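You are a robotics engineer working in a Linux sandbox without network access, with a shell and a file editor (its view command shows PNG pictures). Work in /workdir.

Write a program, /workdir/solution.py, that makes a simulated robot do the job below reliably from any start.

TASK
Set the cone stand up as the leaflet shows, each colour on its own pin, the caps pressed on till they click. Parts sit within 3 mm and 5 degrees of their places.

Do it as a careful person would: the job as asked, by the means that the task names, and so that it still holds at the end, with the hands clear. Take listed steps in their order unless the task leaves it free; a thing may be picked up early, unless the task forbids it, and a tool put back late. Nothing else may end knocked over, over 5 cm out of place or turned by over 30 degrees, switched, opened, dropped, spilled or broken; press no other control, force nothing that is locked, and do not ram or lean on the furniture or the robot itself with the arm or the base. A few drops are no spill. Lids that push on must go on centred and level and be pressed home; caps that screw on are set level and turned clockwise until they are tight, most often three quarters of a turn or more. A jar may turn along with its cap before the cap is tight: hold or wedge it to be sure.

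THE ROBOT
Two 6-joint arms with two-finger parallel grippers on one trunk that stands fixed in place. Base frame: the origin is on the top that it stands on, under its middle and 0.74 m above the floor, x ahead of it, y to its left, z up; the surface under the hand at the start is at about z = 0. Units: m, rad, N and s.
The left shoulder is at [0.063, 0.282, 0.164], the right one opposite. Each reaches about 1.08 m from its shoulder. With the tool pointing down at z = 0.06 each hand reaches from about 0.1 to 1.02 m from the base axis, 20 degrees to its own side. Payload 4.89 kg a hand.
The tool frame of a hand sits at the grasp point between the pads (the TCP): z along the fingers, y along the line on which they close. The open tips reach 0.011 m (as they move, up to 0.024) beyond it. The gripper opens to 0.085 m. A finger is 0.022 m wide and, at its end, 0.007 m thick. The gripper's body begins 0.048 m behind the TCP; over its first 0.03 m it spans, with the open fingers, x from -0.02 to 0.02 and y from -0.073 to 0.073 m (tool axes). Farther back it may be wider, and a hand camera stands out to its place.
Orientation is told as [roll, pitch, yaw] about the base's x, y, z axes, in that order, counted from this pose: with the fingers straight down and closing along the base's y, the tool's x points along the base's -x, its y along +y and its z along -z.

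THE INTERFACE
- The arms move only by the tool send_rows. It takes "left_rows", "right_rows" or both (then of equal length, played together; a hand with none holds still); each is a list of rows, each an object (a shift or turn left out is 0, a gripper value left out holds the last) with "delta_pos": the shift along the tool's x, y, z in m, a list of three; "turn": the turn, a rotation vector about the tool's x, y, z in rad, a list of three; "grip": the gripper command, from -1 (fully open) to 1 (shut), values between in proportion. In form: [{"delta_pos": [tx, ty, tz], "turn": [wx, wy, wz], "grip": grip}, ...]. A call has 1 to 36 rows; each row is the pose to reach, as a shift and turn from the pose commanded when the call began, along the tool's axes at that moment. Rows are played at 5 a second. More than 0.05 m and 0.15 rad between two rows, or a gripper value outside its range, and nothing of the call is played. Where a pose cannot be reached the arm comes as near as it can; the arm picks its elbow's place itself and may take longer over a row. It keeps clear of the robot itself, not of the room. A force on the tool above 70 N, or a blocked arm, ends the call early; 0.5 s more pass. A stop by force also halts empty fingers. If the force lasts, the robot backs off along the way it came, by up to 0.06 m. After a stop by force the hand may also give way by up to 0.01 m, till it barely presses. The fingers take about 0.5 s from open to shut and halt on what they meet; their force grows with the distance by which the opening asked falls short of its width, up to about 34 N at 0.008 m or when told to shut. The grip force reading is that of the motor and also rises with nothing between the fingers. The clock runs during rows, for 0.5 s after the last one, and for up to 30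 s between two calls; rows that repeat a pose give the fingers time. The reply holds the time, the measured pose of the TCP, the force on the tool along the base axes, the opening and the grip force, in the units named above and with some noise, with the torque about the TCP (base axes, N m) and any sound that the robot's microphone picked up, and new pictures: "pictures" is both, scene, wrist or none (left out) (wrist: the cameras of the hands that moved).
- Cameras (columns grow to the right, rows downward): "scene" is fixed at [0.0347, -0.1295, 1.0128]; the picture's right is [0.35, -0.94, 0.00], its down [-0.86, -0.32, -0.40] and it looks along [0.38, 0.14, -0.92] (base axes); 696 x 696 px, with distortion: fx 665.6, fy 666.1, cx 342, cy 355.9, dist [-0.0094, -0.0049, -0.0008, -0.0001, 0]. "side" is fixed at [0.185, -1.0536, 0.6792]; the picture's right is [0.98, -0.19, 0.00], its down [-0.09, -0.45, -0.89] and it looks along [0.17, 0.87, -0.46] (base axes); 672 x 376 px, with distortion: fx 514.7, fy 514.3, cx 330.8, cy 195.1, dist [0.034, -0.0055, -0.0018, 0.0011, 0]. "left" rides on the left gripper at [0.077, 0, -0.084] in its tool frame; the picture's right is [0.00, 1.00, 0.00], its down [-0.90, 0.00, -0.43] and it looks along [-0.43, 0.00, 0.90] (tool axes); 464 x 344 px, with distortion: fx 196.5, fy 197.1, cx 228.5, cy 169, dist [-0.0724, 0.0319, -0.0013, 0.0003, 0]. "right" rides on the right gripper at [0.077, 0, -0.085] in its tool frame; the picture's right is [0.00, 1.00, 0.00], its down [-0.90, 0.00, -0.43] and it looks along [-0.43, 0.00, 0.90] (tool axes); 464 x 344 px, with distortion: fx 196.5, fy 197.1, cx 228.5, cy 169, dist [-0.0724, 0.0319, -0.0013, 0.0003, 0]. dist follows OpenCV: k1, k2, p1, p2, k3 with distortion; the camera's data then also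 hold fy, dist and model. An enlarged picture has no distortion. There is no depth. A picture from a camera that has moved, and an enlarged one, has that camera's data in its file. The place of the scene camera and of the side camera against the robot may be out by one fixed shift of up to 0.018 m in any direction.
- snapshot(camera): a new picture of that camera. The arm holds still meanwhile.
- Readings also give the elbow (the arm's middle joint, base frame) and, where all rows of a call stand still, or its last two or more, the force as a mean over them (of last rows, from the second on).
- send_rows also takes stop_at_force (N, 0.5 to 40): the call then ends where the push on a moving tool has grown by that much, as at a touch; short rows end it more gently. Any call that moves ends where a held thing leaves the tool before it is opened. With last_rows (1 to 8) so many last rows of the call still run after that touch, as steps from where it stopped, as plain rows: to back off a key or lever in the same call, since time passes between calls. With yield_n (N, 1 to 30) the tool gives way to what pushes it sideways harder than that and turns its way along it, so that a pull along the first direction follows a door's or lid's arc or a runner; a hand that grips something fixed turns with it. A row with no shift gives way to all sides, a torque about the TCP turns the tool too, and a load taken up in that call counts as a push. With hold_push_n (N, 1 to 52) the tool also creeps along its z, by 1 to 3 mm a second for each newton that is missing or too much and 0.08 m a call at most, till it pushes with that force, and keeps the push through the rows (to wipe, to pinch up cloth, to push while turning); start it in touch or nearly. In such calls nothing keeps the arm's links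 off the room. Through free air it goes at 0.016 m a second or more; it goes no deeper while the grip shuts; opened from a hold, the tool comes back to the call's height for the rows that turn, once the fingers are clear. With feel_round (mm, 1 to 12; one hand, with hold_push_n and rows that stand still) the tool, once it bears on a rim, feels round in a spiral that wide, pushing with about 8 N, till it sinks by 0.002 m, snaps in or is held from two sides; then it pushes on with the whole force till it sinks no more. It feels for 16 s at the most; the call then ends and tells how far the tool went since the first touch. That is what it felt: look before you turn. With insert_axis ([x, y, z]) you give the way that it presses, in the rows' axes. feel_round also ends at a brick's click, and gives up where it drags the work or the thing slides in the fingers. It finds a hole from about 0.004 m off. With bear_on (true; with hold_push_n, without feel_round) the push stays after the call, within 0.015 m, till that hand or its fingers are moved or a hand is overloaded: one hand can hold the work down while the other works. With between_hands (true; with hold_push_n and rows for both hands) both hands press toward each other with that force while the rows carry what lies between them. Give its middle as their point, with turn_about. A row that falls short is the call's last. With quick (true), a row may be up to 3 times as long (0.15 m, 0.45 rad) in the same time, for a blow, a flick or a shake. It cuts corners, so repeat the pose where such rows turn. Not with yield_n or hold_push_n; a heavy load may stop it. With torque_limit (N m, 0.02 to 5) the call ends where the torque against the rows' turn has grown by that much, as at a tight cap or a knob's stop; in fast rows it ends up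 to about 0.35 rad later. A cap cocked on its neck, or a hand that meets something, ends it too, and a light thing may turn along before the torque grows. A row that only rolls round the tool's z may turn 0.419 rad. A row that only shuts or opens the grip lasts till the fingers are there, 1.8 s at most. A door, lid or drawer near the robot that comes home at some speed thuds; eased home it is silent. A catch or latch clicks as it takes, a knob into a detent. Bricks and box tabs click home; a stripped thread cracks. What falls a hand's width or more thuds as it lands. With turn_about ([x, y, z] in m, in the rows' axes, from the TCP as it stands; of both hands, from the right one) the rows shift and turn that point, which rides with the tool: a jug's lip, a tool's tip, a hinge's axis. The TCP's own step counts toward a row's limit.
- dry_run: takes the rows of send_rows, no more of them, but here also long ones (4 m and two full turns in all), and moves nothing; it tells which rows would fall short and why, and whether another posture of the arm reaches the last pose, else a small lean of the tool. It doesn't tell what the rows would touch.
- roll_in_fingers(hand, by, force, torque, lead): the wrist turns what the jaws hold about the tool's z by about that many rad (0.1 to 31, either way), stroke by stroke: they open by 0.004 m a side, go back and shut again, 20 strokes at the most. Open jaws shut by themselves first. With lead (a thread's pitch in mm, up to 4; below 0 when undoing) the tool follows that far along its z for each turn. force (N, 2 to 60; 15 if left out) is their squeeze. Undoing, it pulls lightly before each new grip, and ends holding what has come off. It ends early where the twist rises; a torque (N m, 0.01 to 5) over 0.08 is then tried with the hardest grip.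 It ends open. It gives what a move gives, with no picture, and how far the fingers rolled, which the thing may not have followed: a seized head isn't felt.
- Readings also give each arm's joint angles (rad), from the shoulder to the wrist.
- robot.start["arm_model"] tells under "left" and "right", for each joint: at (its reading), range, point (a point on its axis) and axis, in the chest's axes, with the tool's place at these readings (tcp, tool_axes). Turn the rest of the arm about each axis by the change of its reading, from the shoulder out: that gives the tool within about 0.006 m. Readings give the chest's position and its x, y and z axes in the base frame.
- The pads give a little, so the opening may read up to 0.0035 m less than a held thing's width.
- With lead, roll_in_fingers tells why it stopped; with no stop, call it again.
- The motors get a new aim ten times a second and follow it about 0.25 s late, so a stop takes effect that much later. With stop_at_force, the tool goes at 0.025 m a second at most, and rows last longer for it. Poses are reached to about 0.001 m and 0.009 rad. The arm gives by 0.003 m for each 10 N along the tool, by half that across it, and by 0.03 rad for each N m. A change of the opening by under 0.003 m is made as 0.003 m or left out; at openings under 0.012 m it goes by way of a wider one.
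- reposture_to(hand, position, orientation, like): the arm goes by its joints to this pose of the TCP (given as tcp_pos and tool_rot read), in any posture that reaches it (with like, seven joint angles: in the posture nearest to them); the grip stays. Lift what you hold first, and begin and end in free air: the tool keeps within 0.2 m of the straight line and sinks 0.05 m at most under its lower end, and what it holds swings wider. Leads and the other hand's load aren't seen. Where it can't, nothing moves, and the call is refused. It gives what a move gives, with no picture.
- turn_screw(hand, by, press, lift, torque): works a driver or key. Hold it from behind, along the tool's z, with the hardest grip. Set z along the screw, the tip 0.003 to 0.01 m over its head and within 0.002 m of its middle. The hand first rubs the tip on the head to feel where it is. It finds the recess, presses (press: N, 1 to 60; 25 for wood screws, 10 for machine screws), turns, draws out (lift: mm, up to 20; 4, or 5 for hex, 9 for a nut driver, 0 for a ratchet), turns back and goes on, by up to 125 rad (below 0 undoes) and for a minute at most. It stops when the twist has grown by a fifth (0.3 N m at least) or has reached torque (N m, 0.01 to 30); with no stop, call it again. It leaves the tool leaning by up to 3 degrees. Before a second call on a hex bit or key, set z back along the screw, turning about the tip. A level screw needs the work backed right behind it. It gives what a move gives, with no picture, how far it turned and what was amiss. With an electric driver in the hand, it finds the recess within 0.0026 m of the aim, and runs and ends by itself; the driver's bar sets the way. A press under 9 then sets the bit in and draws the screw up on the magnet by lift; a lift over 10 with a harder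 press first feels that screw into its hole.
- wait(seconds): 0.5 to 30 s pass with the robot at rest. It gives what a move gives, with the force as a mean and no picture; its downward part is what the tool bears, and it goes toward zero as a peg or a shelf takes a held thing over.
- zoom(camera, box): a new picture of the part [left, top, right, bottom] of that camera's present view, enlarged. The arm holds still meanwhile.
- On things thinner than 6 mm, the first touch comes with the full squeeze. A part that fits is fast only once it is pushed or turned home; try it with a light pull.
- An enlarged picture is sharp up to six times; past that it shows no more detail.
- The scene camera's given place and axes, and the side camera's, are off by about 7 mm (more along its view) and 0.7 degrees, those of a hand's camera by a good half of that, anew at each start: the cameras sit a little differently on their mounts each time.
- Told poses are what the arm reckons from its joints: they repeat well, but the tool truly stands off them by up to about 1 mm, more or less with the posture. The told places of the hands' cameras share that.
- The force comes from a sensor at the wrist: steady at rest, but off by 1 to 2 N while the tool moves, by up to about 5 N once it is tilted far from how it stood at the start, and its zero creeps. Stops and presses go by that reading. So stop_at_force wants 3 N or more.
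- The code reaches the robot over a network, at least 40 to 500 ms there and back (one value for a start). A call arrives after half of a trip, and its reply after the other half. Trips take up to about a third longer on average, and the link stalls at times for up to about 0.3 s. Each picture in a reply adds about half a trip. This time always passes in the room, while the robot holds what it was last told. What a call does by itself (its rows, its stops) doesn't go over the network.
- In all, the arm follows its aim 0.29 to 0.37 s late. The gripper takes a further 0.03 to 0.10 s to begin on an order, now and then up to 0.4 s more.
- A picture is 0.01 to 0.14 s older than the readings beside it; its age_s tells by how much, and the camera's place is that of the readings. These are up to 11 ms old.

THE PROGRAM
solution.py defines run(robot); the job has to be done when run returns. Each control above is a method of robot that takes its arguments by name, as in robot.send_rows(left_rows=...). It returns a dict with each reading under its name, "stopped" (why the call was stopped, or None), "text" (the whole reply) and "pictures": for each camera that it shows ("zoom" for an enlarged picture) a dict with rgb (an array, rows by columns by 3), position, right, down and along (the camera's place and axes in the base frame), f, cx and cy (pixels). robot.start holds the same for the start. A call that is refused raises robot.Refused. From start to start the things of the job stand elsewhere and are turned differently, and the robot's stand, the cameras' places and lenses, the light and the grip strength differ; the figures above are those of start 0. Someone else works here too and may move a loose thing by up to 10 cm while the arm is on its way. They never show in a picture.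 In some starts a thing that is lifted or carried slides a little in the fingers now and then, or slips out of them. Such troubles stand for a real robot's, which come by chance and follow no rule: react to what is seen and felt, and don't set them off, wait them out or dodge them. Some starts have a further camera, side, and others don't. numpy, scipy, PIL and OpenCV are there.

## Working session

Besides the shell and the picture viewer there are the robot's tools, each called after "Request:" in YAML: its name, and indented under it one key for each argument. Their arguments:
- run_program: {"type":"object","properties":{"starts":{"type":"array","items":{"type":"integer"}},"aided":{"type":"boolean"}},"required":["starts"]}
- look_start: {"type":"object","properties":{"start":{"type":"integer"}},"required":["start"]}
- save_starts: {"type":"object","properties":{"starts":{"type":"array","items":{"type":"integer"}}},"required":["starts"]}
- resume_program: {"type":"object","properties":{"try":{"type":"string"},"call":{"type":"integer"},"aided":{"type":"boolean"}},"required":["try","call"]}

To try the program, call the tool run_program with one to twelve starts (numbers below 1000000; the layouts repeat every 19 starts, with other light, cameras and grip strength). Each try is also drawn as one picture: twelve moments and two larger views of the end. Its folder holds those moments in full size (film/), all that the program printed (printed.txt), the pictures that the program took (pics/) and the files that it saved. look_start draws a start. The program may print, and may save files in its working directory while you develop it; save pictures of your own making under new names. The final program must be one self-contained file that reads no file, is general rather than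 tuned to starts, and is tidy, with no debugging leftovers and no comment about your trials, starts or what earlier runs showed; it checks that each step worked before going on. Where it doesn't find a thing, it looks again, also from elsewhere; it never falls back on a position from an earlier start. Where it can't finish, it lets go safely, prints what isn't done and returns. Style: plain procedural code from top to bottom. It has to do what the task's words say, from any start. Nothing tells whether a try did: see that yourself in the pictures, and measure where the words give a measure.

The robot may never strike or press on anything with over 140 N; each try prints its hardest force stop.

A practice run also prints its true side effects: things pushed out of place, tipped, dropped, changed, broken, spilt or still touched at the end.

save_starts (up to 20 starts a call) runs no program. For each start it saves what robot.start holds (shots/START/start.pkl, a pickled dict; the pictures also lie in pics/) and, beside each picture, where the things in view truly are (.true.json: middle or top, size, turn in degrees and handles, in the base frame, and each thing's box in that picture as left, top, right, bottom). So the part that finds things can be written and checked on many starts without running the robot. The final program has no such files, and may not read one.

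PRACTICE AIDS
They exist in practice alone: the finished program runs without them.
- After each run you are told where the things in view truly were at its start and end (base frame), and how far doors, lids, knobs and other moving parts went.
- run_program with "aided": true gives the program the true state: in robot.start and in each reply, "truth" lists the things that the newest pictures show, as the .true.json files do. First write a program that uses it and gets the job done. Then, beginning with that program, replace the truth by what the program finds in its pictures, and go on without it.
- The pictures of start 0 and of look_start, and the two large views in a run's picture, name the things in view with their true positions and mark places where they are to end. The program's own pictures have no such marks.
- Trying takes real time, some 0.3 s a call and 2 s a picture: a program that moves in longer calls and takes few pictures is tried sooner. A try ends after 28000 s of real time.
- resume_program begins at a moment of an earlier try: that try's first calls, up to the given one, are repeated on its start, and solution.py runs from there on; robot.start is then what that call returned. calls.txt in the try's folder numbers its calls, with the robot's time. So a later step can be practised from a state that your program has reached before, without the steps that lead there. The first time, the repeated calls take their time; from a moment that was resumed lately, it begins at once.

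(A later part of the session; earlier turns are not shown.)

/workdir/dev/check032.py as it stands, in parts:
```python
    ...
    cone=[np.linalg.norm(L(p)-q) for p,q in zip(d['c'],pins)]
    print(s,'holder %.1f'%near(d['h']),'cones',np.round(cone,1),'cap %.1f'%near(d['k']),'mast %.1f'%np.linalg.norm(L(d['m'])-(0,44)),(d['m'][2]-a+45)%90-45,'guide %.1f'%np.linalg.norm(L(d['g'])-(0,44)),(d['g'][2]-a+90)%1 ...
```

```bash
cd /workdir && sed -n '1800,2000p' solution.py
```

```text
        raise Setback("the mast is not where it was")
    top = place(mast["pose"], (0, 0, 0.25))
    return flat_pose(*top[:2], heading(mast["pose"][:3, 0]), top[2] - TRAVELS["guide"])


def thread(job, part, goal):
    """Feeds a held part onto its pin or into its socket, trying beside the aim where it meets the rim."""
    hand, mouth = part["hand"], TRAVELS[part["kind"]]
    inside = mouth - (0.018 if part["kind"] == "mast" else 0.003)
    sideways = unit(tool(job, hand)[:3, 1] * (1, 1, 0))
    for along, across in ((0, 0), (0, 0), (1, 0), (-1, 0), (0, 0.8), (0, -0.8), (2, 0), (-2, 0)):
        aim = shifted(goal, (along * np.cross(sideways, UP) + across * sideways) / 1000)
        measure_load(job, part)
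        for height, step in ((mouth + 0.004, 0.0015), (inside - 0.003, 0.0007)):
            align(job, part, aim, height_over(part, goal))
            if lower(job, part, goal, height, step, 5):
                break
        if height_over(part, goal) < inside:
            return
        if part["kind"] == "mast":
            sight = part["pose"][:3, 3] - eye_of(job, hand)
            swing_tip(job, part, part["pose"][:3, 3] + sight * (mouth - height_over(part, goal)) / sight[2])
        rise(job, hand, max(0.004, mouth + 0.008 - height_over(part, goal)))
    rise(job, hand, HOVER)
    part["direct"] = False
    raise Setback(f"the {name_of(part)} does not go in")


def clicked(job):
    return any("snap" in sound or "click" in sound for sound in job["sounds"])


def review(job, hand, part):
    """Looks at where a part that was let go has come to rest."""
    freedom = np.diag([0.001, 0.001, 0.002, 0.015, 0.015, 0.03])
    if not measure(job, part, [portrait(job, hand, part)], freedom, tries=12):
        lose(part)


def insert(job, part, seat):
    """Brings a held part over its seat, lowers it home and lets go."""
    hand, kind = part["hand"], part["kind"]
    for _, symmetry, course in seat_options(job, part, hand, part["grip"], part["width"], seat)[:4]:
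        if go_to(job, hand, course):
            break
    else:
        part["direct"] = False
        raise Setback(f"the {name_of(part)} cannot be brought to its place in this grip")
    before = part["grip"]
    measure_load(job, part)
    if gap(before, part["grip"])[0] > 0.006 or gap(before, part["grip"])[1] > 0.08:
        raise Setback(f"the {name_of(part)} has slid in the fingers")
    if kind == "mast":
        check_base(job, hand)
    align(job, part, seat_pose(job, seat) @ symmetry, TRAVELS[kind] + HOVER)
    goal = measure_seat(job, part, seat) @ symmetry
    thread(job, part, goal)
    job["sounds"].clear()
    if not lower(job, part, goal, 0.006, 0.003, 8):
        lower(job, part, goal, -0.009, 0.0008, 30 if kind == "cap" else 5)
    let_go(job, part, SEAT_ROOM)
    part.update(pose=seat_pose(job, seat), pressed=clicked(job))
    glide(job, hand, retreat_from(kind, tool(job, hand)))
    review(job, hand, part)
    check_base(job, hand)


def press(job, part, seat):
    """Pushes a cap that sits on its pin home with the tips of shut fingers."""
    top = place(seat_pose(job, seat), (0, 0, 2 * MIDDLES["cap"][2] + finger_tip(0)))
    runs = np.array([column(pose(top + 0.006 * UP, tool_rotation(yaw)), 0.045) for yaw in TWELVE_WAYS])
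    ways = [(cost, hand, course) for hand in HANDS if not load_of(job, hand)
            for cost, course in zip(prospects(job, hand, runs, hand_spheres(0), [part]), runs)]
    for cost, hand, course in sorted(ways, key=lambda way: way[0])[:4]:
        set_opening(job, hand, 0)
        if cost < BLOCKED and go_to(job, hand, course):
            break
    else:
        raise Setback("no hand can get at the cap to press it")
    review(job, hand, part)
    if part["pose"] is not None:
        settle(job, hand, pose((*middle_of(part)[:2], top[2] + 0.015), course[0, :3, :3]))
        job["sounds"].clear()
        feel_down(job, hand, 0.022, 0.001, 4)
        part["pressed"] = feel_down(job, hand, 0.024, 0.0008, 30) or clicked(job)
        rise(job, hand, 0.06)
        review(job, hand, part)


def offset_from(job, part, seat):
    """A part's pose in a seat's frame, in the turn of the part that comes closest."""
    offsets = inverse(seat_pose(job, seat)) @ part["pose"] @ np.array(symmetries(part["kind"]))
    return max(offsets, key=np.trace)


def sits_at(job, part, seat, across, height, tilt):
    """Whether a part is at a seat, to within distances across and along its axis, and an angle."""
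    offset = offset_from(job, part, seat)
    angle = gap(offset, pose())[1] if part["kind"] in ("mast", "guide") else angle_between(offset[:3, 2], UP)
    return np.linalg.norm(offset[:2, 3]) < across and abs(offset[2, 3]) < height and angle < tilt


def is_home(job, part, seat):
    """Whether a part sits at its seat as closely as the job asks; a cap has to be pressed on too."""
    if part["kind"] == "cap":
        return part["pressed"] and sits_at(job, part, seat, 0.003, 0.0025, 0.15)
    return sits_at(job, part, seat, 0.004, 0.005, 0.08)


def advance(job, seat):
    """Takes one step toward filling a seat, chosen from what is known by now."""
    loose = [part for part in job["parts"][2:] if not part["seat"]]
    fitting = [part for part in loose if (part["kind"], part["colour"]) == (seat["kind"], seat["colour"])]
    found = [part for part in fitting if part["pose"] is not None]
    missing = [part for part in loose if part["pose"] is None and not part["searches"]]
    if missing or not found:
        part = (missing or fitting)[0]
        return relocate(job, part, [seat_pose(job, seat)] * (part["kind"] == seat["kind"]))
    part = min(found, key=lambda part: (not part["hand"], not sits_at(job, part, seat, 0.02, 0.15, 0.5),
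                                        part["pose"][2, 2] > 0.9))
    held = next((other for other in loose if other["hand"]), None)
    if part is not held and is_home(job, part, seat):
        part.update(pose=seat_pose(job, seat) @ offset_from(job, part, seat), seat=seat)
    elif part is held and part["direct"]:
        measure_load(job, part)
        insert(job, part, seat)
    elif held:
        set_down(job, held)
    elif part["kind"] == "cap" and sits_at(job, part, seat, 0.003, 0.009, 0.2):
        press(job, part, seat)
    else:
        pick(job, part, seat)


# ---------------------------------------------------------------- the job

MOST_STEPS, MOST_SEARCHES = 50, 6


def leaflet_steps():
    """The seats to be filled, in the leaflet's order."""
    seats = [("holder", "black", pin) for pin in PINS]
    seats += [("cone", colour, pin) for colour, pin in zip(CONE_ORDER, PINS)]
    seats += [("cap", "orange", pin) for pin in PINS]
    seats += [("mast", "pale", SOCKET), ("guide", "pale", SOCKET)]
    return [{"kind": kind, "colour": colour, "spot": np.array(spot) / 1000, "steps": 0}
            for kind, colour, spot in seats]


def new_job(robot, seats):
    parts = [new_part("base", "pale"), new_part("leaflet", "pale")]
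    parts += [new_part(seat["kind"], seat["colour"]) for seat in sorted(seats, key=lambda seat: seat["kind"] != "cone")]
    return {"robot": robot, "state": robot.start, "parts": parts, "base": parts[0], "base_confirmed": False,
            "lenses": robot.start["pictures"], "camera_fix": {hand: pose() for hand in HANDS},
            "wood": {hand: USUAL_WOOD for hand in HANDS}, "random": np.random.default_rng(0), "sounds": [],
            "feet": {hand: np.array(robot.start["arm_model"][hand]["point"][0]) for hand in HANDS},
            "trail": {hand: [] for hand in HANDS}, "walls": np.array([0.9, 0.8]), "clutter": cKDTree([-9 * UP])}


def stand_clear(job):
    """Sets down what is still held and takes both hands away."""
    for hand in HANDS:
        try:
            if load_of(job, hand):
                set_down(job, load_of(job, hand))
            park(job, hand)
        except Setback as setback:
            print(setback)


def open_seats(job, seats):
    return [seat for seat in seats if not any(part["seat"] is seat for part in job["parts"])]


def assemble(job, seats):
    """Fills the seats in their order; a step that goes wrong is followed by one that makes up for it."""
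    told = None
    while open_seats(job, seats):
        seat = open_seats(job, seats)[0]
        if seat["steps"] >= MOST_STEPS or any(part["searches"] >= MOST_SEARCHES for part in job["parts"]):
            raise Setback(f"the {name_of(seat)} could not be fitted")
        try:
            advance(job, seat)
        except Setback as setback:
            if str(setback) != told:
                told = str(setback)
                print(f"{told}; trying again")
        seat["steps"] += 1


def run(robot):
    seats = leaflet_steps()
    job = new_job(robot, seats)
    try:
        survey(job)
        assemble(job, seats)
    except Setback as setback:
        print(f"Stopping: {setback}")
    stand_clear(job)
    undone = [name_of(seat) for seat in open_seats(job, seats)]
    print("Not done: " + ", ".join(undone) if undone else "The cone stand is set up.")
```

```bash
cd /workdir && python3 - <<'EOF'
import glob,cv2,numpy as np,os
fs=sorted(glob.glob('runs/032_start108/pics/*.png'))
fs=[f for f in fs if 535<=int(os.path.basename(f)[:3])<=580]
ims=[]
for f in fs:
    im=cv2.imread(f); h,w=im.shape[:2]; s=min(320/w,300/h)
    c=np.zeros((300,320,3),np.uint8); r=cv2.resize(im,None,fx=s,fy=s,interpolation=cv2.INTER_AREA)[:300,:320]; c[:r.shape[0],:r.shape[1]]=r
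    cv2.putText(c,os.path.basename(f)[:8],(5,22),0,.6,(0,255,255),2); ims.append(c)
while len(ims)%5: ims.append(np.zeros_like(ims[0]))
cv2.imwrite('dev/m108.png',np.vstack([np.hstack(ims[i:i+5]) for i in range(0,len(ims),5)]))
print(fs)
EOF
```

```text
['runs/032_start108/pics/535_zoom.png', 'runs/032_start108/pics/538_zoom.png', 'runs/032_start108/pics/548_zoom.png', 'runs/032_start108/pics/555_zoom.png', 'runs/032_start108/pics/561_zoom.png', 'runs/032_start108/pics/564_zoom.png', 'runs/032_start108/pics/573_zoom.png', 'runs/032_start108/pics/574_zoom.png', 'runs/032_start108/pics/577_zoom.png']
```

View /workdir/dev/m108.png

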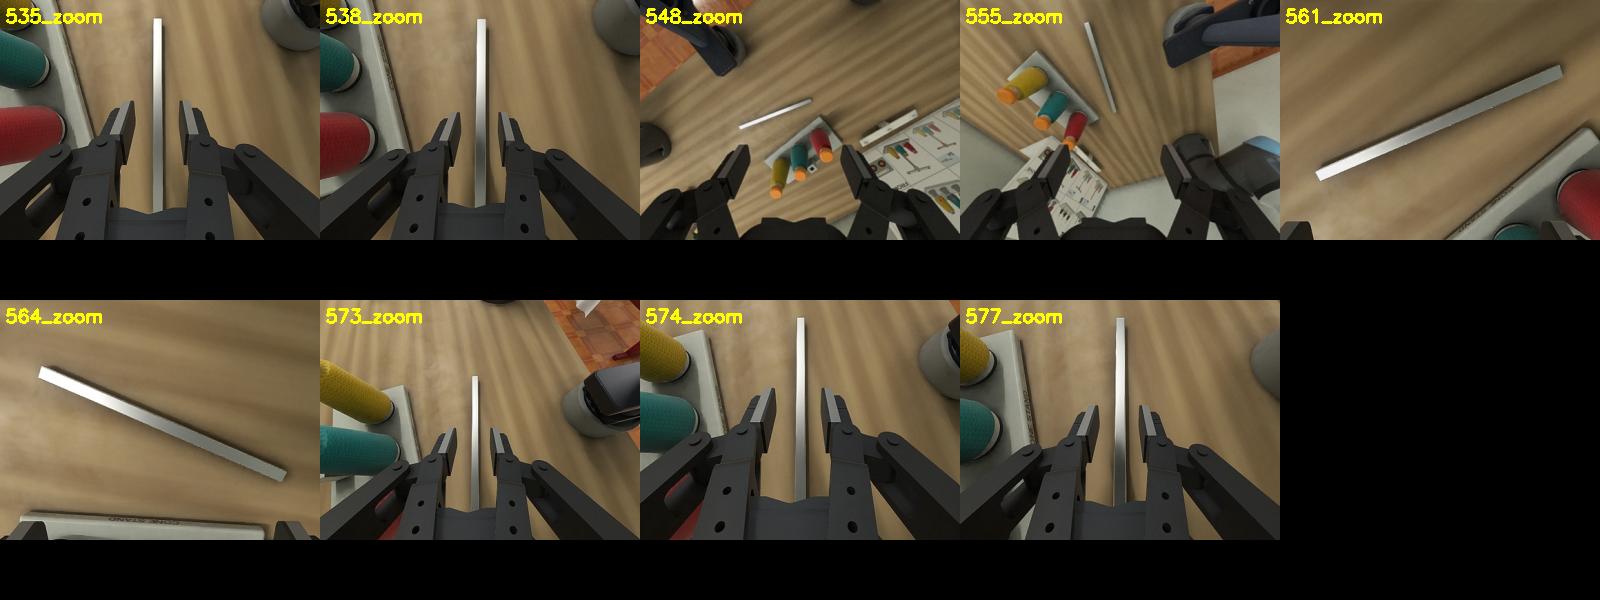

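```bash
cd /workdir && cat runs/032_start108/pics/538_zoom.json | head -c 900; echo; python3 - <<'EOF'
import json,cv2,numpy as np
def hit(n,uv,z=0.012):
    j=json.load(open(f'runs/032_start108/pics/{n}_zoom.json')); im=cv2.imread(f'runs/032_start108/pics/{n}_zoom.png'); s=im.shape[1]/320
    u,v=uv[0]*s,uv[1]*s
    f=j.get('f',j.get('fx'))
    d=np.array(j['along'])+np.array(j['right'])*(u-j['cx'])/f+np.array(j['down'])*(v-j['cy'])/f
    p=np.array(j['position']); return (p+d*(z-p[2])/d[2]).round(3)
print('535 far end',hit(535,(158,19)),'near',hit(535,(158,200)))
print('538 far end',hit(538,(482-320,19)),'near',hit(538,(481-320,200)))
print('561',hit(561,(1318-1280,176)),hit(561,(1561-1280,70)))
print('564',hit(564,(40,372-300)),hit(564,(285,477-300)))
EOF
sed -n 470,500p runs/032_start108/calls.txt; ls runs/032_start108/pics | grep png | awk -F_ '$1>500 && $1<560' | tr '\n' ' '
```

```text
{"position": [0.2261, 0.0868, 0.1853], "right": [-0.9749, 0.2228, 0.0015], "down": [0.2196, 0.9617, -0.1641], "along": [-0.038, -0.1597, -0.9865], "f": 215.3, "cx": 238.3, "cy": 145.1, "age_s": 0.08}
535 far end [ 0.199 -0.045  0.012] near [0.252 0.183 0.012]
538 far end [ 0.199 -0.046  0.012] near [0.247 0.163 0.012]
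561 [ 0.189 -0.121  0.012] [0.245 0.122 0.012]
564 [ 0.191 -0.127  0.012] [0.248 0.118 0.012]
470 599.1 s send_rows
471 600.0 s send_rows
472 600.8 s send_rows
473 604.3 s send_rows
474 605.2 s send_rows
475 608.9 s send_rows
476 613.1 s send_rows
477 614.0 s send_rows
478 615.1 s send_rows
479 616.2 s send_rows
480 616.2 s zoom
481 616.4 s zoom
482 617.9 s send_rows
483 618.0 s dry_run
484 618.9 s send_rows
485 621.1 s send_rows
486 622.6 s send_rows
487 622.6 s zoom
488 622.8 s zoom
489 623.8 s send_rows
490 626.6 s send_rows
491 626.7 s zoom
492 627.6 s send_rows
493 630.2 s send_rows
494 631.6 s send_rows
495 633.1 s send_rows
496 633.2 s dry_run
497 637.1 s send_rows
498 637.2 s dry_run
499 640.2 s send_rows
500 640.2 s zoom
505_zoom.png 511_zoom.png 512_zoom.png 513_zoom.png 527_zoom.png 528_zoom.png 534_zoom.png 535_zoom.png 538_zoom.png 548_zoom.png 555_zoom.png 
```

Request:
run_program:
  starts: [117,118,119,120,121,122,123,5001,77003,240517,610042,999331]

```text
start 117: the program ran to its end; ended at 859 s after 620 calls; force stops 0; side effects: none; picture: runs/033_start117/film.png
truly, at the start (base frame, m): stand base middle [0.403, -0.04, 0.073], turned -90.0 degrees; cone holder middle [0.181, -0.019, 0.021], turned 162.0 degrees; red thread cone middle [0.551, -0.141, 0.057], turned 13.0 degrees; cone holder middle [0.335, 0.189, 0.021], turned 64.0 degrees; teal thread cone middle [0.164, 0.11, 0.057], turned -157.0 degrees; cone holder middle [0.585, -0.039, 0.021], turned -155.0 degrees; yellow thread cone middle [0.329, -0.375, 0.057], turned 51.0 degrees; square mast middle [0.249, 0.055, 0.006], turned 60.0 degrees; thread guide middle [0.301, 0.306, 0.022], turned 26.0 degrees; cone cap middle [0.421, -0.358, 0.007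], turned 105.0 degrees; cone cap middle [0.117, -0.216, 0.007], turned 79.0 degrees; cone cap middle [0.301, -0.199, 0.007], turned 22.0 degrees; press spindle middle [0.398, -0.55, 0.069], turned -90.0 degrees; leaflet middle [0.598, 0.238, 0.133], turned -87.0 degrees; press frame middle [0.408, -0.71, 0.073], turned -90.0 degrees; punch die middle [0.288, -0.505, 0.015], turned -90.0 degrees
truly, at the end (base frame, m): stand base middle [0.403, -0.04, 0.073], turned -90.0 degrees; cone holder middle [0.385, -0.04, 0.039], turned 171.0 degrees; red thread cone middle [0.384, 0.043, 0.079], turned -11.0 degrees; cone holder middle [0.385, 0.042, 0.039], turned 80.0 degrees; teal thread cone middle [0.386, -0.041, 0.079], turned -170.0 degrees; cone holder middle [0.385, -0.122, 0.039], turned -108.0 degrees; yellow thread cone middle [0.386, -0.122, 0.079], turned -111.0 degrees; square mast middle [0.447, -0.04, 0.143], turned -90.0 degrees; thread guide middle [0.447, -0.04, 0.265], turned 90.0 degrees; cone cap middle [0.385, -0.122, 0.142], turned -128.0 degrees; cone cap middle [0.385, -0.04, 0.142], turned 96.0 degrees; cone cap middle [0.385, 0.042, 0.142], turned -121.0 degrees; leaflet middle [0.598, 0.238, 0.133], turned -87.0 degrees; press spindle middle [0.398, -0.55, 0.069], turned -90.0 degrees
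the cap is not where it was; trying again
The cone stand is set up.

start 118: the program ran to its end; ended at 893 s after 608 calls; force stops 0; side effects: none; picture: runs/033_start118/film.png
truly, at the start (base frame, m): stand base middle [0.353, 0.06, 0.073], turned -90.0 degrees; cone holder middle [0.168, 0.313, 0.021], turned -170.0 degrees; red thread cone middle [0.13, -0.241, 0.057], turned -11.0 degrees; cone holder middle [0.108, -0.034, 0.021], turned -92.0 degrees; teal thread cone middle [0.328, -0.318, 0.057], turned -172.0 degrees; cone holder middle [0.554, 0.046, 0.021], turned 63.0 degrees; yellow thread cone middle [0.406, -0.178, 0.057], turned 143.0 degrees; square mast middle [0.198, 0.138, 0.006], turned 50.0 degrees; thread guide middle [0.342, 0.25, 0.022], turned 19.0 degrees; cone cap middle [0.219, -0.094, 0.007], turned -133.0 degrees; cone cap middle [0.323, -0.171, 0.007], turned 46.0 degrees; cone cap middle [0.482, 0.003, 0.007], turned -22.0 degrees; press spindle middle [0.348, -0.45, 0.069], turned -90.0 degrees; leaflet middle [0.585, 0.36, 0.133], turned -90.0 degrees; punch die middle [0.238, -0.405, 0.015], turned -90.0 degrees; cup die middle [0.238, -0.48, 0.01], turned -90.0 degrees
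truly, at the end (base frame, m): stand base middle [0.353, 0.06, 0.073], turned -90.0 degrees; cone holder middle [0.336, 0.142, 0.039], turned -75.0 degrees; red thread cone middle [0.336, 0.142, 0.079], turned -98.0 degrees; cone holder middle [0.334, 0.06, 0.039], turned 98.0 degrees; teal thread cone middle [0.334, 0.059, 0.079], turned -34.0 degrees; cone holder middle [0.335, -0.022, 0.039], turned 90.0 degrees; yellow thread cone middle [0.336, -0.021, 0.079], turned 105.0 degrees; square mast middle [0.397, 0.06, 0.143], turned -90.0 degrees; thread guide middle [0.397, 0.06, 0.265], turned -90.0 degrees; cone cap middle [0.335, -0.022, 0.142], turned -29.0 degrees; cone cap middle [0.335, 0.06, 0.142], turned -1.0 degrees; cone cap middle [0.335, 0.142, 0.142], turned 64.0 degrees; leaflet middle [0.585, 0.36, 0.133], turned -90.0 degrees; press spindle middle [0.348, -0.45, 0.069], turned -90.0 degrees
The cone stand is set up.

start 119: the program ran to its end; ended at 967 s after 584 calls; force stops 0; side effects: none; picture: runs/033_start119/film.png
truly, at the start (base frame, m): stand base middle [0.454, -0.078, 0.073], turned 9.0 degrees; cone holder middle [0.34, 0.12, 0.021], turned 173.0 degrees; red thread cone middle [0.472, -0.385, 0.057], turned -18.0 degrees; cone holder middle [0.377, 0.233, 0.021], turned -12.0 degrees; teal thread cone middle [0.14, -0.205, 0.057], turned 134.0 degrees; cone holder middle [0.248, 0.225, 0.021], turned 66.0 degrees; yellow thread cone middle [0.281, -0.265, 0.057], turned -115.0 degrees; square mast middle [0.223, 0.032, 0.006], turned 39.0 degrees; thread guide middle [0.473, 0.138, 0.022], turned -85.0 degrees; cone cap middle [0.377, -0.238, 0.007], turned -81.0 degrees; cone cap middle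 [0.448, -0.232, 0.007], turned -109.0 degrees; cone cap middle [0.567, -0.232, 0.007], turned -60.0 degrees; leaflet middle [0.614, 0.31, 0.133], turned -91.0 degrees; press spindle middle [0.398, -0.55, 0.069], turned -90.0 degrees; press frame middle [0.408, -0.71, 0.073], turned -90.0 degrees
truly, at the end (base frame, m): stand base middle [0.454, -0.078, 0.073], turned 9.0 degrees; cone holder middle [0.457, -0.095, 0.039], turned 177.0 degrees; red thread cone middle [0.376, -0.107, 0.079], turned 11.0 degrees; cone holder middle [0.376, -0.107, 0.039], turned 93.0 degrees; teal thread cone middle [0.456, -0.095, 0.079], turned 151.0 degrees; cone holder middle [0.538, -0.083, 0.039], turned 123.0 degrees; yellow thread cone middle [0.537, -0.084, 0.079], turned -33.0 degrees; square mast middle [0.448, -0.034, 0.143], turned -81.0 degrees; thread guide middle [0.447, -0.034, 0.265], turned 9.0 degrees; cone cap middle [0.538, -0.083, 0.142], turned -29.0 degrees; cone cap middle [0.457, -0.096, 0.142], turned -88.0 degrees; cone cap middle [0.376, -0.108, 0.142], turned -58.0 degrees; press spindle middle [0.398, -0.55, 0.069], turned -90.0 degrees; leaflet middle [0.614, 0.31, 0.133], turned -91.0 degrees
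The cone stand is set up.

start 120: the program ran to its end; ended at 1047 s after 744 calls; force stops 0; side effects: none; picture: runs/033_start120/film.png
truly, at the start (base frame, m): stand base middle [0.317, 0.009, 0.073], turned -177.0 degrees; cone holder middle [0.057, 0.128, 0.021], turned 4.0 degrees; red thread cone middle [0.265, -0.257, 0.057], turned 161.0 degrees; cone holder middle [0.222, 0.355, 0.021], turned -136.0 degrees; teal thread cone middle [0.462, -0.135, 0.057], turned -76.0 degrees; cone holder middle [0.215, 0.145, 0.021], turned -130.0 degrees; yellow thread cone middle [0.072, -0.095, 0.057], turned -169.0 degrees; square mast middle [0.143, 0.138, 0.006], turned 54.0 degrees; thread guide middle [0.349, 0.256, 0.022], turned -100.0 degrees; cone cap middle [0.169, -0.151, 0.007], turned -17.0 degrees; cone cap middle [0.109, -0.291, 0.007], turned 3.0 degrees; cone cap middle [0.171, -0.276, 0.007], turned 19.0 degrees; leaflet middle [0.518, 0.396, 0.133], turned -93.0 degrees; press spindle middle [0.298, -0.45, 0.069], turned -90.0 degrees
truly, at the end (base frame, m): stand base middle [0.317, 0.01, 0.073], turned -177.0 degrees; cone holder middle [0.399, 0.031, 0.039], turned 54.0 degrees; red thread cone middle [0.4, 0.03, 0.079], turned 76.0 degrees; cone holder middle [0.234, 0.023, 0.039], turned 81.0 degrees; teal thread cone middle [0.316, 0.027, 0.079], turned -123.0 degrees; cone holder middle [0.316, 0.028, 0.039], turned -79.0 degrees; yellow thread cone middle [0.235, 0.023, 0.079], turned 107.0 degrees; square mast middle [0.319, -0.034, 0.143], turned 93.0 degrees; thread guide middle [0.319, -0.034, 0.265], turned 2.0 degrees; cone cap middle [0.398, 0.032, 0.142], turned 23.0 degrees; cone cap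 middle [0.316, 0.028, 0.142], turned 113.0 degrees; cone cap middle [0.234, 0.023, 0.142], turned 154.0 degrees; leaflet middle [0.518, 0.396, 0.133], turned -93.0 degrees; press spindle middle [0.298, -0.45, 0.069], turned -90.0 degrees
the holder is not where it was; trying again
the teal cone slipped out of the right hand; trying again
the yellow cone slipped out of the right hand; trying again
The cone stand is set up.

start 121: the program ran to its end; ended at 1190 s after 663 calls; force stops 0; side effects: none; picture: runs/033_start121/film.png
truly, at the start (base frame, m): stand base middle [0.4, -0.046, 0.073], turned -104.0 degrees; cone holder middle [0.237, 0.25, 0.021], turned 102.0 degrees; red thread cone middle [0.452, -0.33, 0.057], turned -8.0 degrees; cone holder middle [0.39, 0.259, 0.021], turned 152.0 degrees; teal thread cone middle [0.119, -0.221, 0.057], turned 96.0 degrees; cone holder middle [0.141, -0.016, 0.021], turned -80.0 degrees; yellow thread cone middle [0.489, -0.238, 0.057], turned 168.0 degrees; square mast middle [0.246, -0.029, 0.006], turned 61.0 degrees; thread guide middle [0.478, 0.215, 0.022], turned -90.0 degrees; cone cap middle [0.45, -0.419, 0.007], turned 20.0 degrees; cone cap middle [0.609, -0.101, 0.007], turned 180.0 degrees; cone cap middle [0.267, -0.259, 0.007], turned 69.0 degrees; leaflet middle [0.613, 0.319, 0.133], turned -89.0 degrees; punch die middle [0.288, -0.505, 0.015], turned -90.0 degrees; press spindle middle [0.398, -0.55, 0.069], turned -90.0 degrees
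truly, at the end (base frame, m): stand base middle [0.4, -0.045, 0.073], turned -104.0 degrees; cone holder middle [0.382, -0.041, 0.039], turned 75.0 degrees; red thread cone middle [0.403, 0.039, 0.079], turned 161.0 degrees; cone holder middle [0.402, 0.039, 0.039], turned -144.0 degrees; teal thread cone middle [0.382, -0.042, 0.079], turned 5.0 degrees; cone holder middle [0.363, -0.121, 0.039], turned -120.0 degrees; yellow thread cone middle [0.362, -0.12, 0.079], turned 133.0 degrees; square mast middle [0.443, -0.056, 0.143], turned 76.0 degrees; thread guide middle [0.443, -0.056, 0.265], turned -105.0 degrees; cone cap middle [0.363, -0.121, 0.142], turned 27.0 degrees; cone cap middle [0.383, -0.041, 0.142], turned 164.0 degrees; cone cap middle [0.403, 0.039, 0.142], turned 80.0 degrees; leaflet middle [0.613, 0.319, 0.133], turned -89.0 degrees
the red cone is not where it was; trying again
the guide slipped out of the right hand; trying again
The cone stand is set up.

start 122: the program ran to its end; ended at 800 s after 597 calls; force stops 0; side effects: none; picture: runs/033_start122/film.png
truly, at the start (base frame, m): stand base middle [0.353, 0.01, 0.073], turned -90.0 degrees; cone holder middle [0.474, 0.041, 0.021], turned 156.0 degrees; red thread cone middle [0.126, -0.051, 0.057], turned 112.0 degrees; cone holder middle [0.178, 0.264, 0.021], turned -63.0 degrees; teal thread cone middle [0.366, -0.337, 0.057], turned 12.0 degrees; cone holder middle [0.301, 0.26, 0.021], turned -104.0 degrees; yellow thread cone middle [0.324, -0.216, 0.057], turned -47.0 degrees; square mast middle [0.216, 0.082, 0.006], turned 68.0 degrees; thread guide middle [0.398, 0.292, 0.022], turned 65.0 degrees; cone cap middle [0.238, -0.14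, 0.007], turned -140.0 degrees; cone cap middle [0.476, -0.126, 0.007], turned 7.0 degrees; cone cap middle [0.121, 0.154, 0.007], turned -172.0 degrees; leaflet middle [0.585, 0.31, 0.133], turned -90.0 degrees; press spindle middle [0.348, -0.5, 0.069], turned -90.0 degrees; press frame middle [0.358, -0.66, 0.073], turned -90.0 degrees
truly, at the end (base frame, m): stand base middle [0.353, 0.01, 0.073], turned -90.0 degrees; cone holder middle [0.335, 0.011, 0.039], turned 25.0 degrees; red thread cone middle [0.335, 0.094, 0.079], turned 134.0 degrees; cone holder middle [0.335, -0.072, 0.039], turned -80.0 degrees; teal thread cone middle [0.335, 0.011, 0.079], turned -89.0 degrees; cone holder middle [0.335, 0.092, 0.039], turned -59.0 degrees; yellow thread cone middle [0.335, -0.072, 0.079], turned -13.0 degrees; square mast middle [0.397, 0.01, 0.143], turned -90.0 degrees; thread guide middle [0.398, 0.01, 0.265], turned -90.0 degrees; cone cap middle [0.335, 0.092, 0.142], turned -33.0 degrees; cone cap middle [0.335, 0.01, 0.142], turned 93.0 degrees; cone cap middle [0.335, -0.072, 0.142], turned 52.0 degrees; leaflet middle [0.585, 0.31, 0.133], turned -90.0 degrees; press spindle middle [0.348, -0.5, 0.069], turned -90.0 degrees
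The cone stand is set up.

start 123: the program ran to its end; ended at 910 s after 607 calls; force stops 0; side effects: none; picture: runs/033_start123/film.png
truly, at the start (base frame, m): stand base middle [0.365, 0.07, 0.073], turned -83.0 degrees; cone holder middle [0.367, 0.289, 0.021], turned 150.0 degrees; red thread cone middle [0.165, -0.149, 0.057], turned 58.0 degrees; cone holder middle [0.338, 0.446, 0.021], turned 177.0 degrees; teal thread cone middle [0.188, 0.163, 0.057], turned -79.0 degrees; cone holder middle [0.543, 0.056, 0.021], turned -179.0 degrees; yellow thread cone middle [0.494, -0.15, 0.057], turned 137.0 degrees; square mast middle [0.259, 0.088, 0.006], turned 57.0 degrees; thread guide middle [0.459, 0.372, 0.022], turned -103.0 degrees; cone cap middle [0.271, -0.221, 0.007], turned -174.0 degrees; cone cap middle [0.075, -0.176, 0.007], turned 113.0 degrees; cone cap middle [0.447, -0.228, 0.007], turned 159.0 degrees; leaflet middle [0.614, 0.354, 0.133], turned -91.0 degrees; press spindle middle [0.398, -0.45, 0.069], turned -90.0 degrees; punch die middle [0.288, -0.405, 0.015], turned -90.0 degrees
truly, at the end (base frame, m): stand base middle [0.365, 0.07, 0.073], turned -83.0 degrees; cone holder middle [0.347, 0.068, 0.039], turned 168.0 degrees; red thread cone middle [0.338, 0.149, 0.079], turned -14.0 degrees; cone holder middle [0.338, 0.15, 0.039], turned -77.0 degrees; teal thread cone middle [0.348, 0.069, 0.079], turned -154.0 degrees; cone holder middle [0.356, -0.013, 0.039], turned 167.0 degrees; yellow thread cone middle [0.355, -0.013, 0.079], turned 98.0 degrees; square mast middle [0.409, 0.075, 0.143], turned -173.0 degrees; thread guide middle [0.409, 0.075, 0.265], turned -83.0 degrees;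 cone cap middle [0.357, -0.013, 0.142], turned 96.0 degrees; cone cap middle [0.338, 0.15, 0.142], turned -159.0 degrees; cone cap middle [0.347, 0.068, 0.142], turned 143.0 degrees; press spindle middle [0.398, -0.45, 0.069], turned -90.0 degrees; punch die middle [0.288, -0.405, 0.015], turned -90.0 degrees; press frame middle [0.408, -0.61, 0.073], turned -90.0 degrees
The cone stand is set up.

start 5001: the program ran to its end; ended at 1038 s after 699 calls; force stops 0; side effects: none; picture: runs/033_start5001/film.png
truly, at the start (base frame, m): stand base middle [0.353, 0.06, 0.073], turned -90.0 degrees; cone holder middle [0.168, 0.313, 0.021], turned -170.0 degrees; red thread cone middle [0.13, -0.241, 0.057], turned -11.0 degrees; cone holder middle [0.108, -0.034, 0.021], turned -92.0 degrees; teal thread cone middle [0.328, -0.318, 0.057], turned -172.0 degrees; cone holder middle [0.554, 0.046, 0.021], turned 63.0 degrees; yellow thread cone middle [0.406, -0.178, 0.057], turned 143.0 degrees; square mast middle [0.198, 0.138, 0.006], turned 50.0 degrees; thread guide middle [0.342, 0.25, 0.022], turned 19.0 degrees; cone cap middle [0.219, -0.094, 0.007], turned -133.0 degrees; cone cap middle [0.323, -0.171, 0.007], turned 46.0 degrees; cone cap middle [0.482, 0.003, 0.007], turned -22.0 degrees; leaflet middle [0.585, 0.36, 0.133], turned -90.0 degrees; press spindle middle [0.348, -0.45, 0.069], turned -90.0 degrees; punch die middle [0.238, -0.405, 0.015], turned -90.0 degrees; cup die middle [0.238, -0.48, 0.01], turned -90.0 degrees
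truly, at the end (base frame, m): stand base middle [0.353, 0.06, 0.073], turned -90.0 degrees; cone holder middle [0.335, -0.022, 0.039], turned 169.0 degrees; red thread cone middle [0.334, 0.14, 0.079], turned -107.0 degrees; cone holder middle [0.335, 0.06, 0.039], turned 99.0 degrees; teal thread cone middle [0.335, 0.06, 0.079], turned -15.0 degrees; cone holder middle [0.335, 0.142, 0.039], turned -137.0 degrees; yellow thread cone middle [0.335, -0.021, 0.079], turned 107.0 degrees; square mast middle [0.397, 0.06, 0.143], turned -90.0 degrees; thread guide middle [0.397, 0.06, 0.265], turned -89.0 degrees; cone cap middle [0.335, 0.06, 0.142], turned -34.0 degrees; cone cap middle [0.335, 0.142, 0.142], turned 118.0 degrees; cone cap middle [0.335, -0.022, 0.142], turned -114.0 degrees; leaflet middle [0.585, 0.36, 0.133], turned -90.0 degrees; press spindle middle [0.348, -0.45, 0.069], turned -90.0 degrees
the red cone slipped out of the right hand; trying again
the cap slipped out of the right hand; trying again
The cone stand is set up.

start 77003: the program ran to its end; ended at 781 s after 595 calls; force stops 0; side effects: none; picture: runs/033_start77003/film.png
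truly, at the start (base frame, m): stand base middle [0.409, 0.02, 0.073], turned -97.0 degrees; cone holder middle [0.363, 0.244, 0.021], turned -45.0 degrees; red thread cone middle [0.391, -0.292, 0.057], turned 103.0 degrees; cone holder middle [0.178, 0.261, 0.021], turned -165.0 degrees; teal thread cone middle [0.171, 0.048, 0.057], turned 143.0 degrees; cone holder middle [0.568, -0.021, 0.021], turned -172.0 degrees; yellow thread cone middle [0.435, -0.194, 0.057], turned 158.0 degrees; square mast middle [0.248, 0.095, 0.006], turned 56.0 degrees; thread guide middle [0.287, 0.369, 0.022], turned -164.0 degrees; cone cap middle [0.291, 0.066, 0.007], turned 156.0 degrees; cone cap middle [0.335, -0.161, 0.007], turned -166.0 degrees; cone cap middle [0.571, -0.13, 0.007], turned -178.0 degrees; leaflet middle [0.614, 0.407, 0.133], turned -94.0 degrees; press spindle middle [0.398, -0.45, 0.069], turned -90.0 degrees
truly, at the end (base frame, m): stand base middle [0.409, 0.02, 0.073], turned -97.0 degrees; cone holder middle [0.401, 0.104, 0.039], turned -87.0 degrees; red thread cone middle [0.401, 0.104, 0.079], turned -23.0 degrees; cone holder middle [0.391, 0.022, 0.039], turned -119.0 degrees; teal thread cone middle [0.391, 0.023, 0.079], turned 30.0 degrees; cone holder middle [0.381, -0.059, 0.039], turned 145.0 degrees; yellow thread cone middle [0.381, -0.058, 0.079], turned 149.0 degrees; square mast middle [0.453, 0.015, 0.143], turned -97.0 degrees; thread guide middle [0.453, 0.015, 0.265], turned 83.0 degrees; cone cap middle [0.401, 0.104, 0.142], turned 94.0 degrees; cone cap middle [0.391, 0.022, 0.142], turned 29.0 degrees; cone cap middle [0.381, -0.059, 0.142], turned 156.0 degrees; press spindle middle [0.398, -0.45, 0.069], turned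 -90.0 degrees; leaflet middle [0.614, 0.407, 0.133], turned -94.0 degrees; punch die middle [0.288, -0.405, 0.015], turned -90.0 degrees; press frame middle [0.408, -0.61, 0.073], turned -90.0 degrees
The cone stand is set up.

start 240517: the program ran to its end; ended at 795 s after 598 calls; force stops 0; side effects: none; picture: runs/033_start240517/film.png
truly, at the start (base frame, m): stand base middle [0.409, 0.02, 0.073], turned -97.0 degrees; cone holder middle [0.363, 0.243, 0.021], turned -45.0 degrees; red thread cone middle [0.391, -0.292, 0.057], turned 103.0 degrees; cone holder middle [0.178, 0.261, 0.021], turned -165.0 degrees; teal thread cone middle [0.171, 0.048, 0.057], turned 143.0 degrees; cone holder middle [0.568, -0.021, 0.021], turned -172.0 degrees; yellow thread cone middle [0.434, -0.194, 0.057], turned 158.0 degrees; square mast middle [0.248, 0.095, 0.006], turned 56.0 degrees; thread guide middle [0.288, 0.368, 0.022], turned -164.0 degrees; cone cap middle [0.291, 0.066, 0.007], turned 156.0 degrees; cone cap middle [0.335, -0.161, 0.007], turned -166.0 degrees; cone cap middle [0.571, -0.131, 0.007], turned -178.0 degrees; leaflet middle [0.615, 0.407, 0.133], turned -94.0 degrees; press spindle middle [0.398, -0.45, 0.069], turned -90.0 degrees; punch die middle [0.288, -0.405, 0.015], turned -90.0 degrees
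truly, at the end (base frame, m): stand base middle [0.409, 0.02, 0.073], turned -97.0 degrees; cone holder middle [0.39, 0.022, 0.039], turned -132.0 degrees; red thread cone middle [0.402, 0.103, 0.079], turned -169.0 degrees; cone holder middle [0.401, 0.103, 0.039], turned -72.0 degrees; teal thread cone middle [0.391, 0.022, 0.079], turned 16.0 degrees; cone holder middle [0.38, -0.059, 0.039], turned 144.0 degrees; yellow thread cone middle [0.379, -0.058, 0.079], turned 156.0 degrees; square mast middle [0.452, 0.015, 0.143], turned 173.0 degrees; thread guide middle [0.452, 0.014, 0.265], turned 83.0 degrees; cone cap middle [0.401, 0.104, 0.142], turned -120.0 degrees; cone cap middle [0.381, -0.059, 0.142], turned 67.0 degrees; cone cap middle [0.391, 0.022, 0.142], turned 125.0 degrees; press spindle middle [0.398, -0.45, 0.069], turned -90.0 degrees; leaflet middle [0.615, 0.407, 0.133], turned -94.0 degrees; punch die middle [0.288, -0.405, 0.015], turned -90.0 degrees; press frame middle [0.408, -0.61, 0.073], turned -90.0 degrees
The cone stand is set up.

start 610042: the program ran to its end; ended at 906 s after 615 calls; force stops 0; side effects: none; picture: runs/033_start610042/film.png
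truly, at the start (base frame, m): stand base middle [0.365, 0.07, 0.073], turned -83.0 degrees; cone holder middle [0.367, 0.289, 0.021], turned 150.0 degrees; red thread cone middle [0.165, -0.149, 0.057], turned 58.0 degrees; cone holder middle [0.338, 0.446, 0.021], turned 177.0 degrees; teal thread cone middle [0.188, 0.163, 0.057], turned -79.0 degrees; cone holder middle [0.543, 0.056, 0.021], turned -179.0 degrees; yellow thread cone middle [0.494, -0.15, 0.057], turned 137.0 degrees; square mast middle [0.259, 0.088, 0.006], turned 57.0 degrees; thread guide middle [0.459, 0.372, 0.022], turned -103.0 degrees; cone cap middle [0.271, -0.221, 0.007], turned -174.0 degrees; cone cap middle [0.075, -0.176, 0.007], turned 113.0 degrees; cone cap middle [0.447, -0.228, 0.007], turned 159.0 degrees; leaflet middle [0.614, 0.354, 0.133], turned -91.0 degrees; press spindle middle [0.398, -0.45, 0.069], turned -90.0 degrees; punch die middle [0.288, -0.405, 0.015], turned -90.0 degrees
truly, at the end (base frame, m): stand base middle [0.365, 0.07, 0.073], turned -83.0 degrees; cone holder middle [0.338, 0.15, 0.039], turned -151.0 degrees; red thread cone middle [0.337, 0.15, 0.079], turned 121.0 degrees; cone holder middle [0.347, 0.068, 0.039], turned 177.0 degrees; teal thread cone middle [0.348, 0.069, 0.079], turned -154.0 degrees; cone holder middle [0.357, -0.013, 0.039], turned 176.0 degrees; yellow thread cone middle [0.357, -0.012, 0.079], turned 99.0 degrees; square mast middle [0.409, 0.076, 0.143], turned -83.0 degrees; thread guide middle [0.409, 0.076, 0.265], turned 97.0 degrees; cone cap middle [0.338, 0.15, 0.142], turned 54.0 degrees; cone cap middle [0.357, -0.013, 0.142], turned -2.0 degrees; cone cap middle [0.347, 0.068, 0.142], turned 127.0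 degrees; press spindle middle [0.398, -0.45, 0.069], turned -90.0 degrees; leaflet middle [0.614, 0.354, 0.133], turned -91.0 degrees; punch die middle [0.288, -0.405, 0.015], turned -90.0 degrees; press frame middle [0.408, -0.61, 0.073], turned -90.0 degrees
The cone stand is set up.

start 999331: the program ran to its end; ended at 934 s after 614 calls; force stops 0; side effects: none; picture: runs/033_start999331/film.png
truly, at the start (base frame, m): stand base middle [0.4, -0.046, 0.073], turned -104.0 degrees; cone holder middle [0.237, 0.25, 0.021], turned 102.0 degrees; red thread cone middle [0.452, -0.33, 0.057], turned -8.0 degrees; cone holder middle [0.39, 0.259, 0.021], turned 152.0 degrees; teal thread cone middle [0.119, -0.221, 0.057], turned 96.0 degrees; cone holder middle [0.141, -0.016, 0.021], turned -80.0 degrees; yellow thread cone middle [0.489, -0.238, 0.057], turned 168.0 degrees; square mast middle [0.246, -0.029, 0.006], turned 61.0 degrees; thread guide middle [0.478, 0.215, 0.022], turned -90.0 degrees; cone cap middle [0.45, -0.419, 0.007], turned 20.0 degrees; cone cap middle [0.609, -0.101, 0.007], turned 180.0 degrees; cone cap middle [0.267, -0.259, 0.007], turned 69.0 degrees; leaflet middle [0.613, 0.319, 0.133], turned -89.0 degrees; press spindle middle [0.398, -0.55, 0.069], turned -90.0 degrees; punch die middle [0.288, -0.505, 0.015], turned -90.0 degrees
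truly, at the end (base frame, m): stand base middle [0.4, -0.046, 0.073], turned -104.0 degrees; cone holder middle [0.383, -0.041, 0.039], turned 73.0 degrees; red thread cone middle [0.401, 0.038, 0.079], turned 60.0 degrees; cone holder middle [0.402, 0.038, 0.039], turned 139.0 degrees; teal thread cone middle [0.384, -0.042, 0.079], turned -174.0 degrees; cone holder middle [0.362, -0.121, 0.039], turned -120.0 degrees; yellow thread cone middle [0.362, -0.12, 0.079], turned 104.0 degrees; square mast middle [0.443, -0.056, 0.143], turned 76.0 degrees; thread guide middle [0.443, -0.057, 0.265], turned 76.0 degrees; cone cap middle [0.383, -0.041, 0.142], turned 49.0 degrees; cone cap middle [0.403, 0.038, 0.142], turned -87.0 degrees; cone cap middle [0.363, -0.121, 0.142], turned -142.0 degrees; press spindle middle [0.398, -0.55, 0.069], turned -90.0 degrees; leaflet middle [0.613, 0.319, 0.133], turned -89.0 degrees
the holder is not where it was; trying again
The cone stand is set up.
```

```bash
cd /workdir && python3 - <<'EOF'
import numpy as np,glob,cv2
D={
117:dict(b=(.403,-.04,-90),h=[(.385,-.04),(.385,.042),(.385,-.122)],c=[(.384,.043),(.386,-.041),(.386,-.122)],k=[(.385,-.122),(.385,-.04),(.385,.042)],m=(.447,-.04,-90),g=(.447,-.04,90)),
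118:dict(b=(.353,.06,-90),h=[(.336,.142),(.334,.06),(.335,-.022)],c=[(.336,.142),(.334,.059),(.336,-.021)],k=[(.335,-.022),(.335,.06),(.335,.142)],m=(.397,.06,-90),g=(.397,.06,-90)),
119:dict(b=(.454,-.078,9),h=[(.457,-.095),(.376,-.107),(.538,-.083)],c=[(.376,-.107),(.456,-.095),(.537,-.084)],k=[(.538,-.083),(.457,-.096),(.376,-.108)],m=(.448,-.034,-81),g=(.447,-.034,9)),
120:dict(b=(.317,.01,-177),h=[(.399,.031),(.234,.023),(.316,.028)],c=[(.4,.03),(.316,.027),(.235,.023)],k=[(.398,.032),(.316,.028),(.234,.023)],m=(.319,-.034,93),g=(.319,-.034,2)),
121:dict(b=(.4,-.045,-104),h=[(.382,-.041),(.402,.039),(.363,-.121)],c=[(.403,.039),(.382,-.042),(.362,-.12)],k=[(.363,-.121),(.383,-.041),(.403,.039)],m=(.443,-.056,76),g=(.443,-.056,-105)),
122:dict(b=(.353,.01,-90),h=[(.335,.011),(.335,-.072),(.335,.092)],c=[(.335,.094),(.335,.011),(.335,-.072)],k=[(.335,.092),(.335,.01),(.335,-.072)],m=(.397,.01,-90),g=(.398,.01,-90)),
123:dict(b=(.365,.07,-83),h=[(.347,.068),(.338,.15),(.356,-.013)],c=[(.338,.149),(.348,.069),(.355,-.013)],k=[(.357,-.013),(.338,.15),(.347,.068)],m=(.409,.075,-173),g=(.409,.075,-83)),
5001:dict(b=(.353,.06,-90),h=[(.335,-.022),(.335,.06),(.335,.142)],c=[(.334,.14),(.335,.06),(.335,-.021)],k=[(.335,.06),(.335,.142),(.335,-.022)],m=(.397,.06,-90),g=(.397,.06,-89)),
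77003:dict(b=(.409,.02,-97),h=[(.401,.104),(.391,.022),(.381,-.059)],c=[(.401,.104),(.391,.023),(.381,-.058)],k=[(.401,.104),(.391,.022),(.381,-.059)],m=(.453,.015,-97),g=(.453,.015,83)),
240517:dict(b=(.409,.02,-97),h=[(.39,.022),(.401,.103),(.38,-.059)],c=[(.402,.103),(.391,.022),(.379,-.058)],k=[(.401,.104),(.381,-.059),(.391,.022)],m=(.452,.015,173),g=(.452,.014,83)),
610042:dict(b=(.365,.07,-83),h=[(.338,.15),(.347,.068),(.357,-.013)],c=[(.337,.15),(.348,.069),(.357,-.012)],k=[(.338,.15),(.357,-.013),(.347,.068)],m=(.409,.076,-83),g=(.409,.076,97)),
999331:dict(b=(.4,-.046,-104),h=[(.383,-.041),(.402,.038),(.362,-.121)],c=[(.401,.038),(.384,-.042),(.362,-.12)],k=[(.383,-.041),(.403,.038),(.363,-.121)],m=(.443,-.056,76),g=(.443,-.057,76)),
}
pins=np.array([(-82,-18),(0,-18),(82,-18)]); ims=[]
for s,d in D.items():
    x,y,a=d['b'];r=np.radians(a);R=np.array([[np.cos(r),-np.sin(r)],[np.sin(r),np.cos(r)]])
    L=lambda p:(np.array(p[:2])-(x,y))@R*1000
    near=lambda ps:max(np.linalg.norm(pins-L(p),axis=1).min() for p in ps)
    cone=[np.linalg.norm(L(p)-q) for p,q in zip(d['c'],pins)]
    print(s,'holder %.1f'%near(d['h']),'cones',np.round(cone,1),'cap %.1f'%near(d['k']),'mast %.1f'%np.linalg.norm(L(d['m'])-(0,44)),(d['m'][2]-a+45)%90-45,'guide %.1f'%np.linalg.norm(L(d['g'])-(0,44)),(d['g'][2]-a+90)%180-90)
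    im=cv2.imread(sorted(glob.glob(f'runs/033_start{s}/film/*.png'))[-1]); h,w=im.shape[:2]
    c=cv2.resize(im[int(.15*h):int(.7*h),int(.25*w):int(.85*w)],(400,366),interpolation=cv2.INTER_CUBIC)
    cv2.putText(c,str(s),(5,25),0,.8,(0,255,255),2); ims.append(c)
cv2.imwrite('dev/ends033.png',np.vstack([np.hstack(ims[i:i+4]) for i in (0,4,8)]))
EOF
cmp solution.py runs/033_start999331/solution.py && echo same; cat runs/03[23]_*/printed.txt | sort | uniq -c; grep -l slipped runs/03[23]_*/printed.txt | wc -l;  grep -l "not where" runs/03[23]_*/printed.txt | wc -l
```

```text
117 holder 0.0 cones [1.4 1.4 1. ] cap 0.0 mast 0.0 0 guide 0.0 0
118 holder 1.0 cones [1.  1.4 1.4] cap 0.0 mast 0.0 0 guide 0.0 0
119 holder 1.6 cones [1.6 1.1 1.3] cap 0.6 mast 1.0 0 guide 0.6 0
120 holder 1.6 cones [3.1 1.  1.1] cap 0.7 mast 0.3 0 guide 0.3 -1
121 holder 0.8 cones [0.6 1.5 0.7] cap 0.8 mast 0.5 0 guide 0.5 -1
122 holder 1.0 cones [2. 1. 0.] cap 0.0 mast 0.0 0 guide 1.0 0
123 holder 1.3 cones [0.9 1.5 2.2] cap 1.2 mast 0.5 0 guide 0.5 0
5001 holder 0.0 cones [2.2 0.  1. ] cap 0.0 mast 0.0 0 guide 0.0 1
77003 holder 0.4 cones [0.4 0.8 1.2] cap 0.4 mast 0.5 0 guide 0.5 0
240517 holder 1.2 cones [1.  0.2 2.5] cap 0.4 mast 0.8 0 guide 0.9 0
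610042 holder 1.2 cones [0.8 1.5 1.6] cap 1.2 mast 0.7 0 guide 0.7 0
999331 holder 0.8 cones [1.4 1.5 1.4] cap 0.8 mast 0.7 0 guide 0.5 0
same
     24 The cone stand is set up.
      2 the cap is not where it was; trying again
      1 the cap slipped out of the right hand; trying again
      1 the fingers met something on their way to the mast; trying again
      1 the guide slipped out of the right hand; trying again
      4 the holder is not where it was; trying again
      1 the holder slipped out of the right hand; trying again
      2 the red cone is not where it was; trying again
      1 the red cone slipped out of the right hand; trying again
      1 the teal cone is not where it was; trying again
      1 the teal cone slipped out of the right hand; trying again
      3 the yellow cone slipped out of the right hand; trying again
6
9
```

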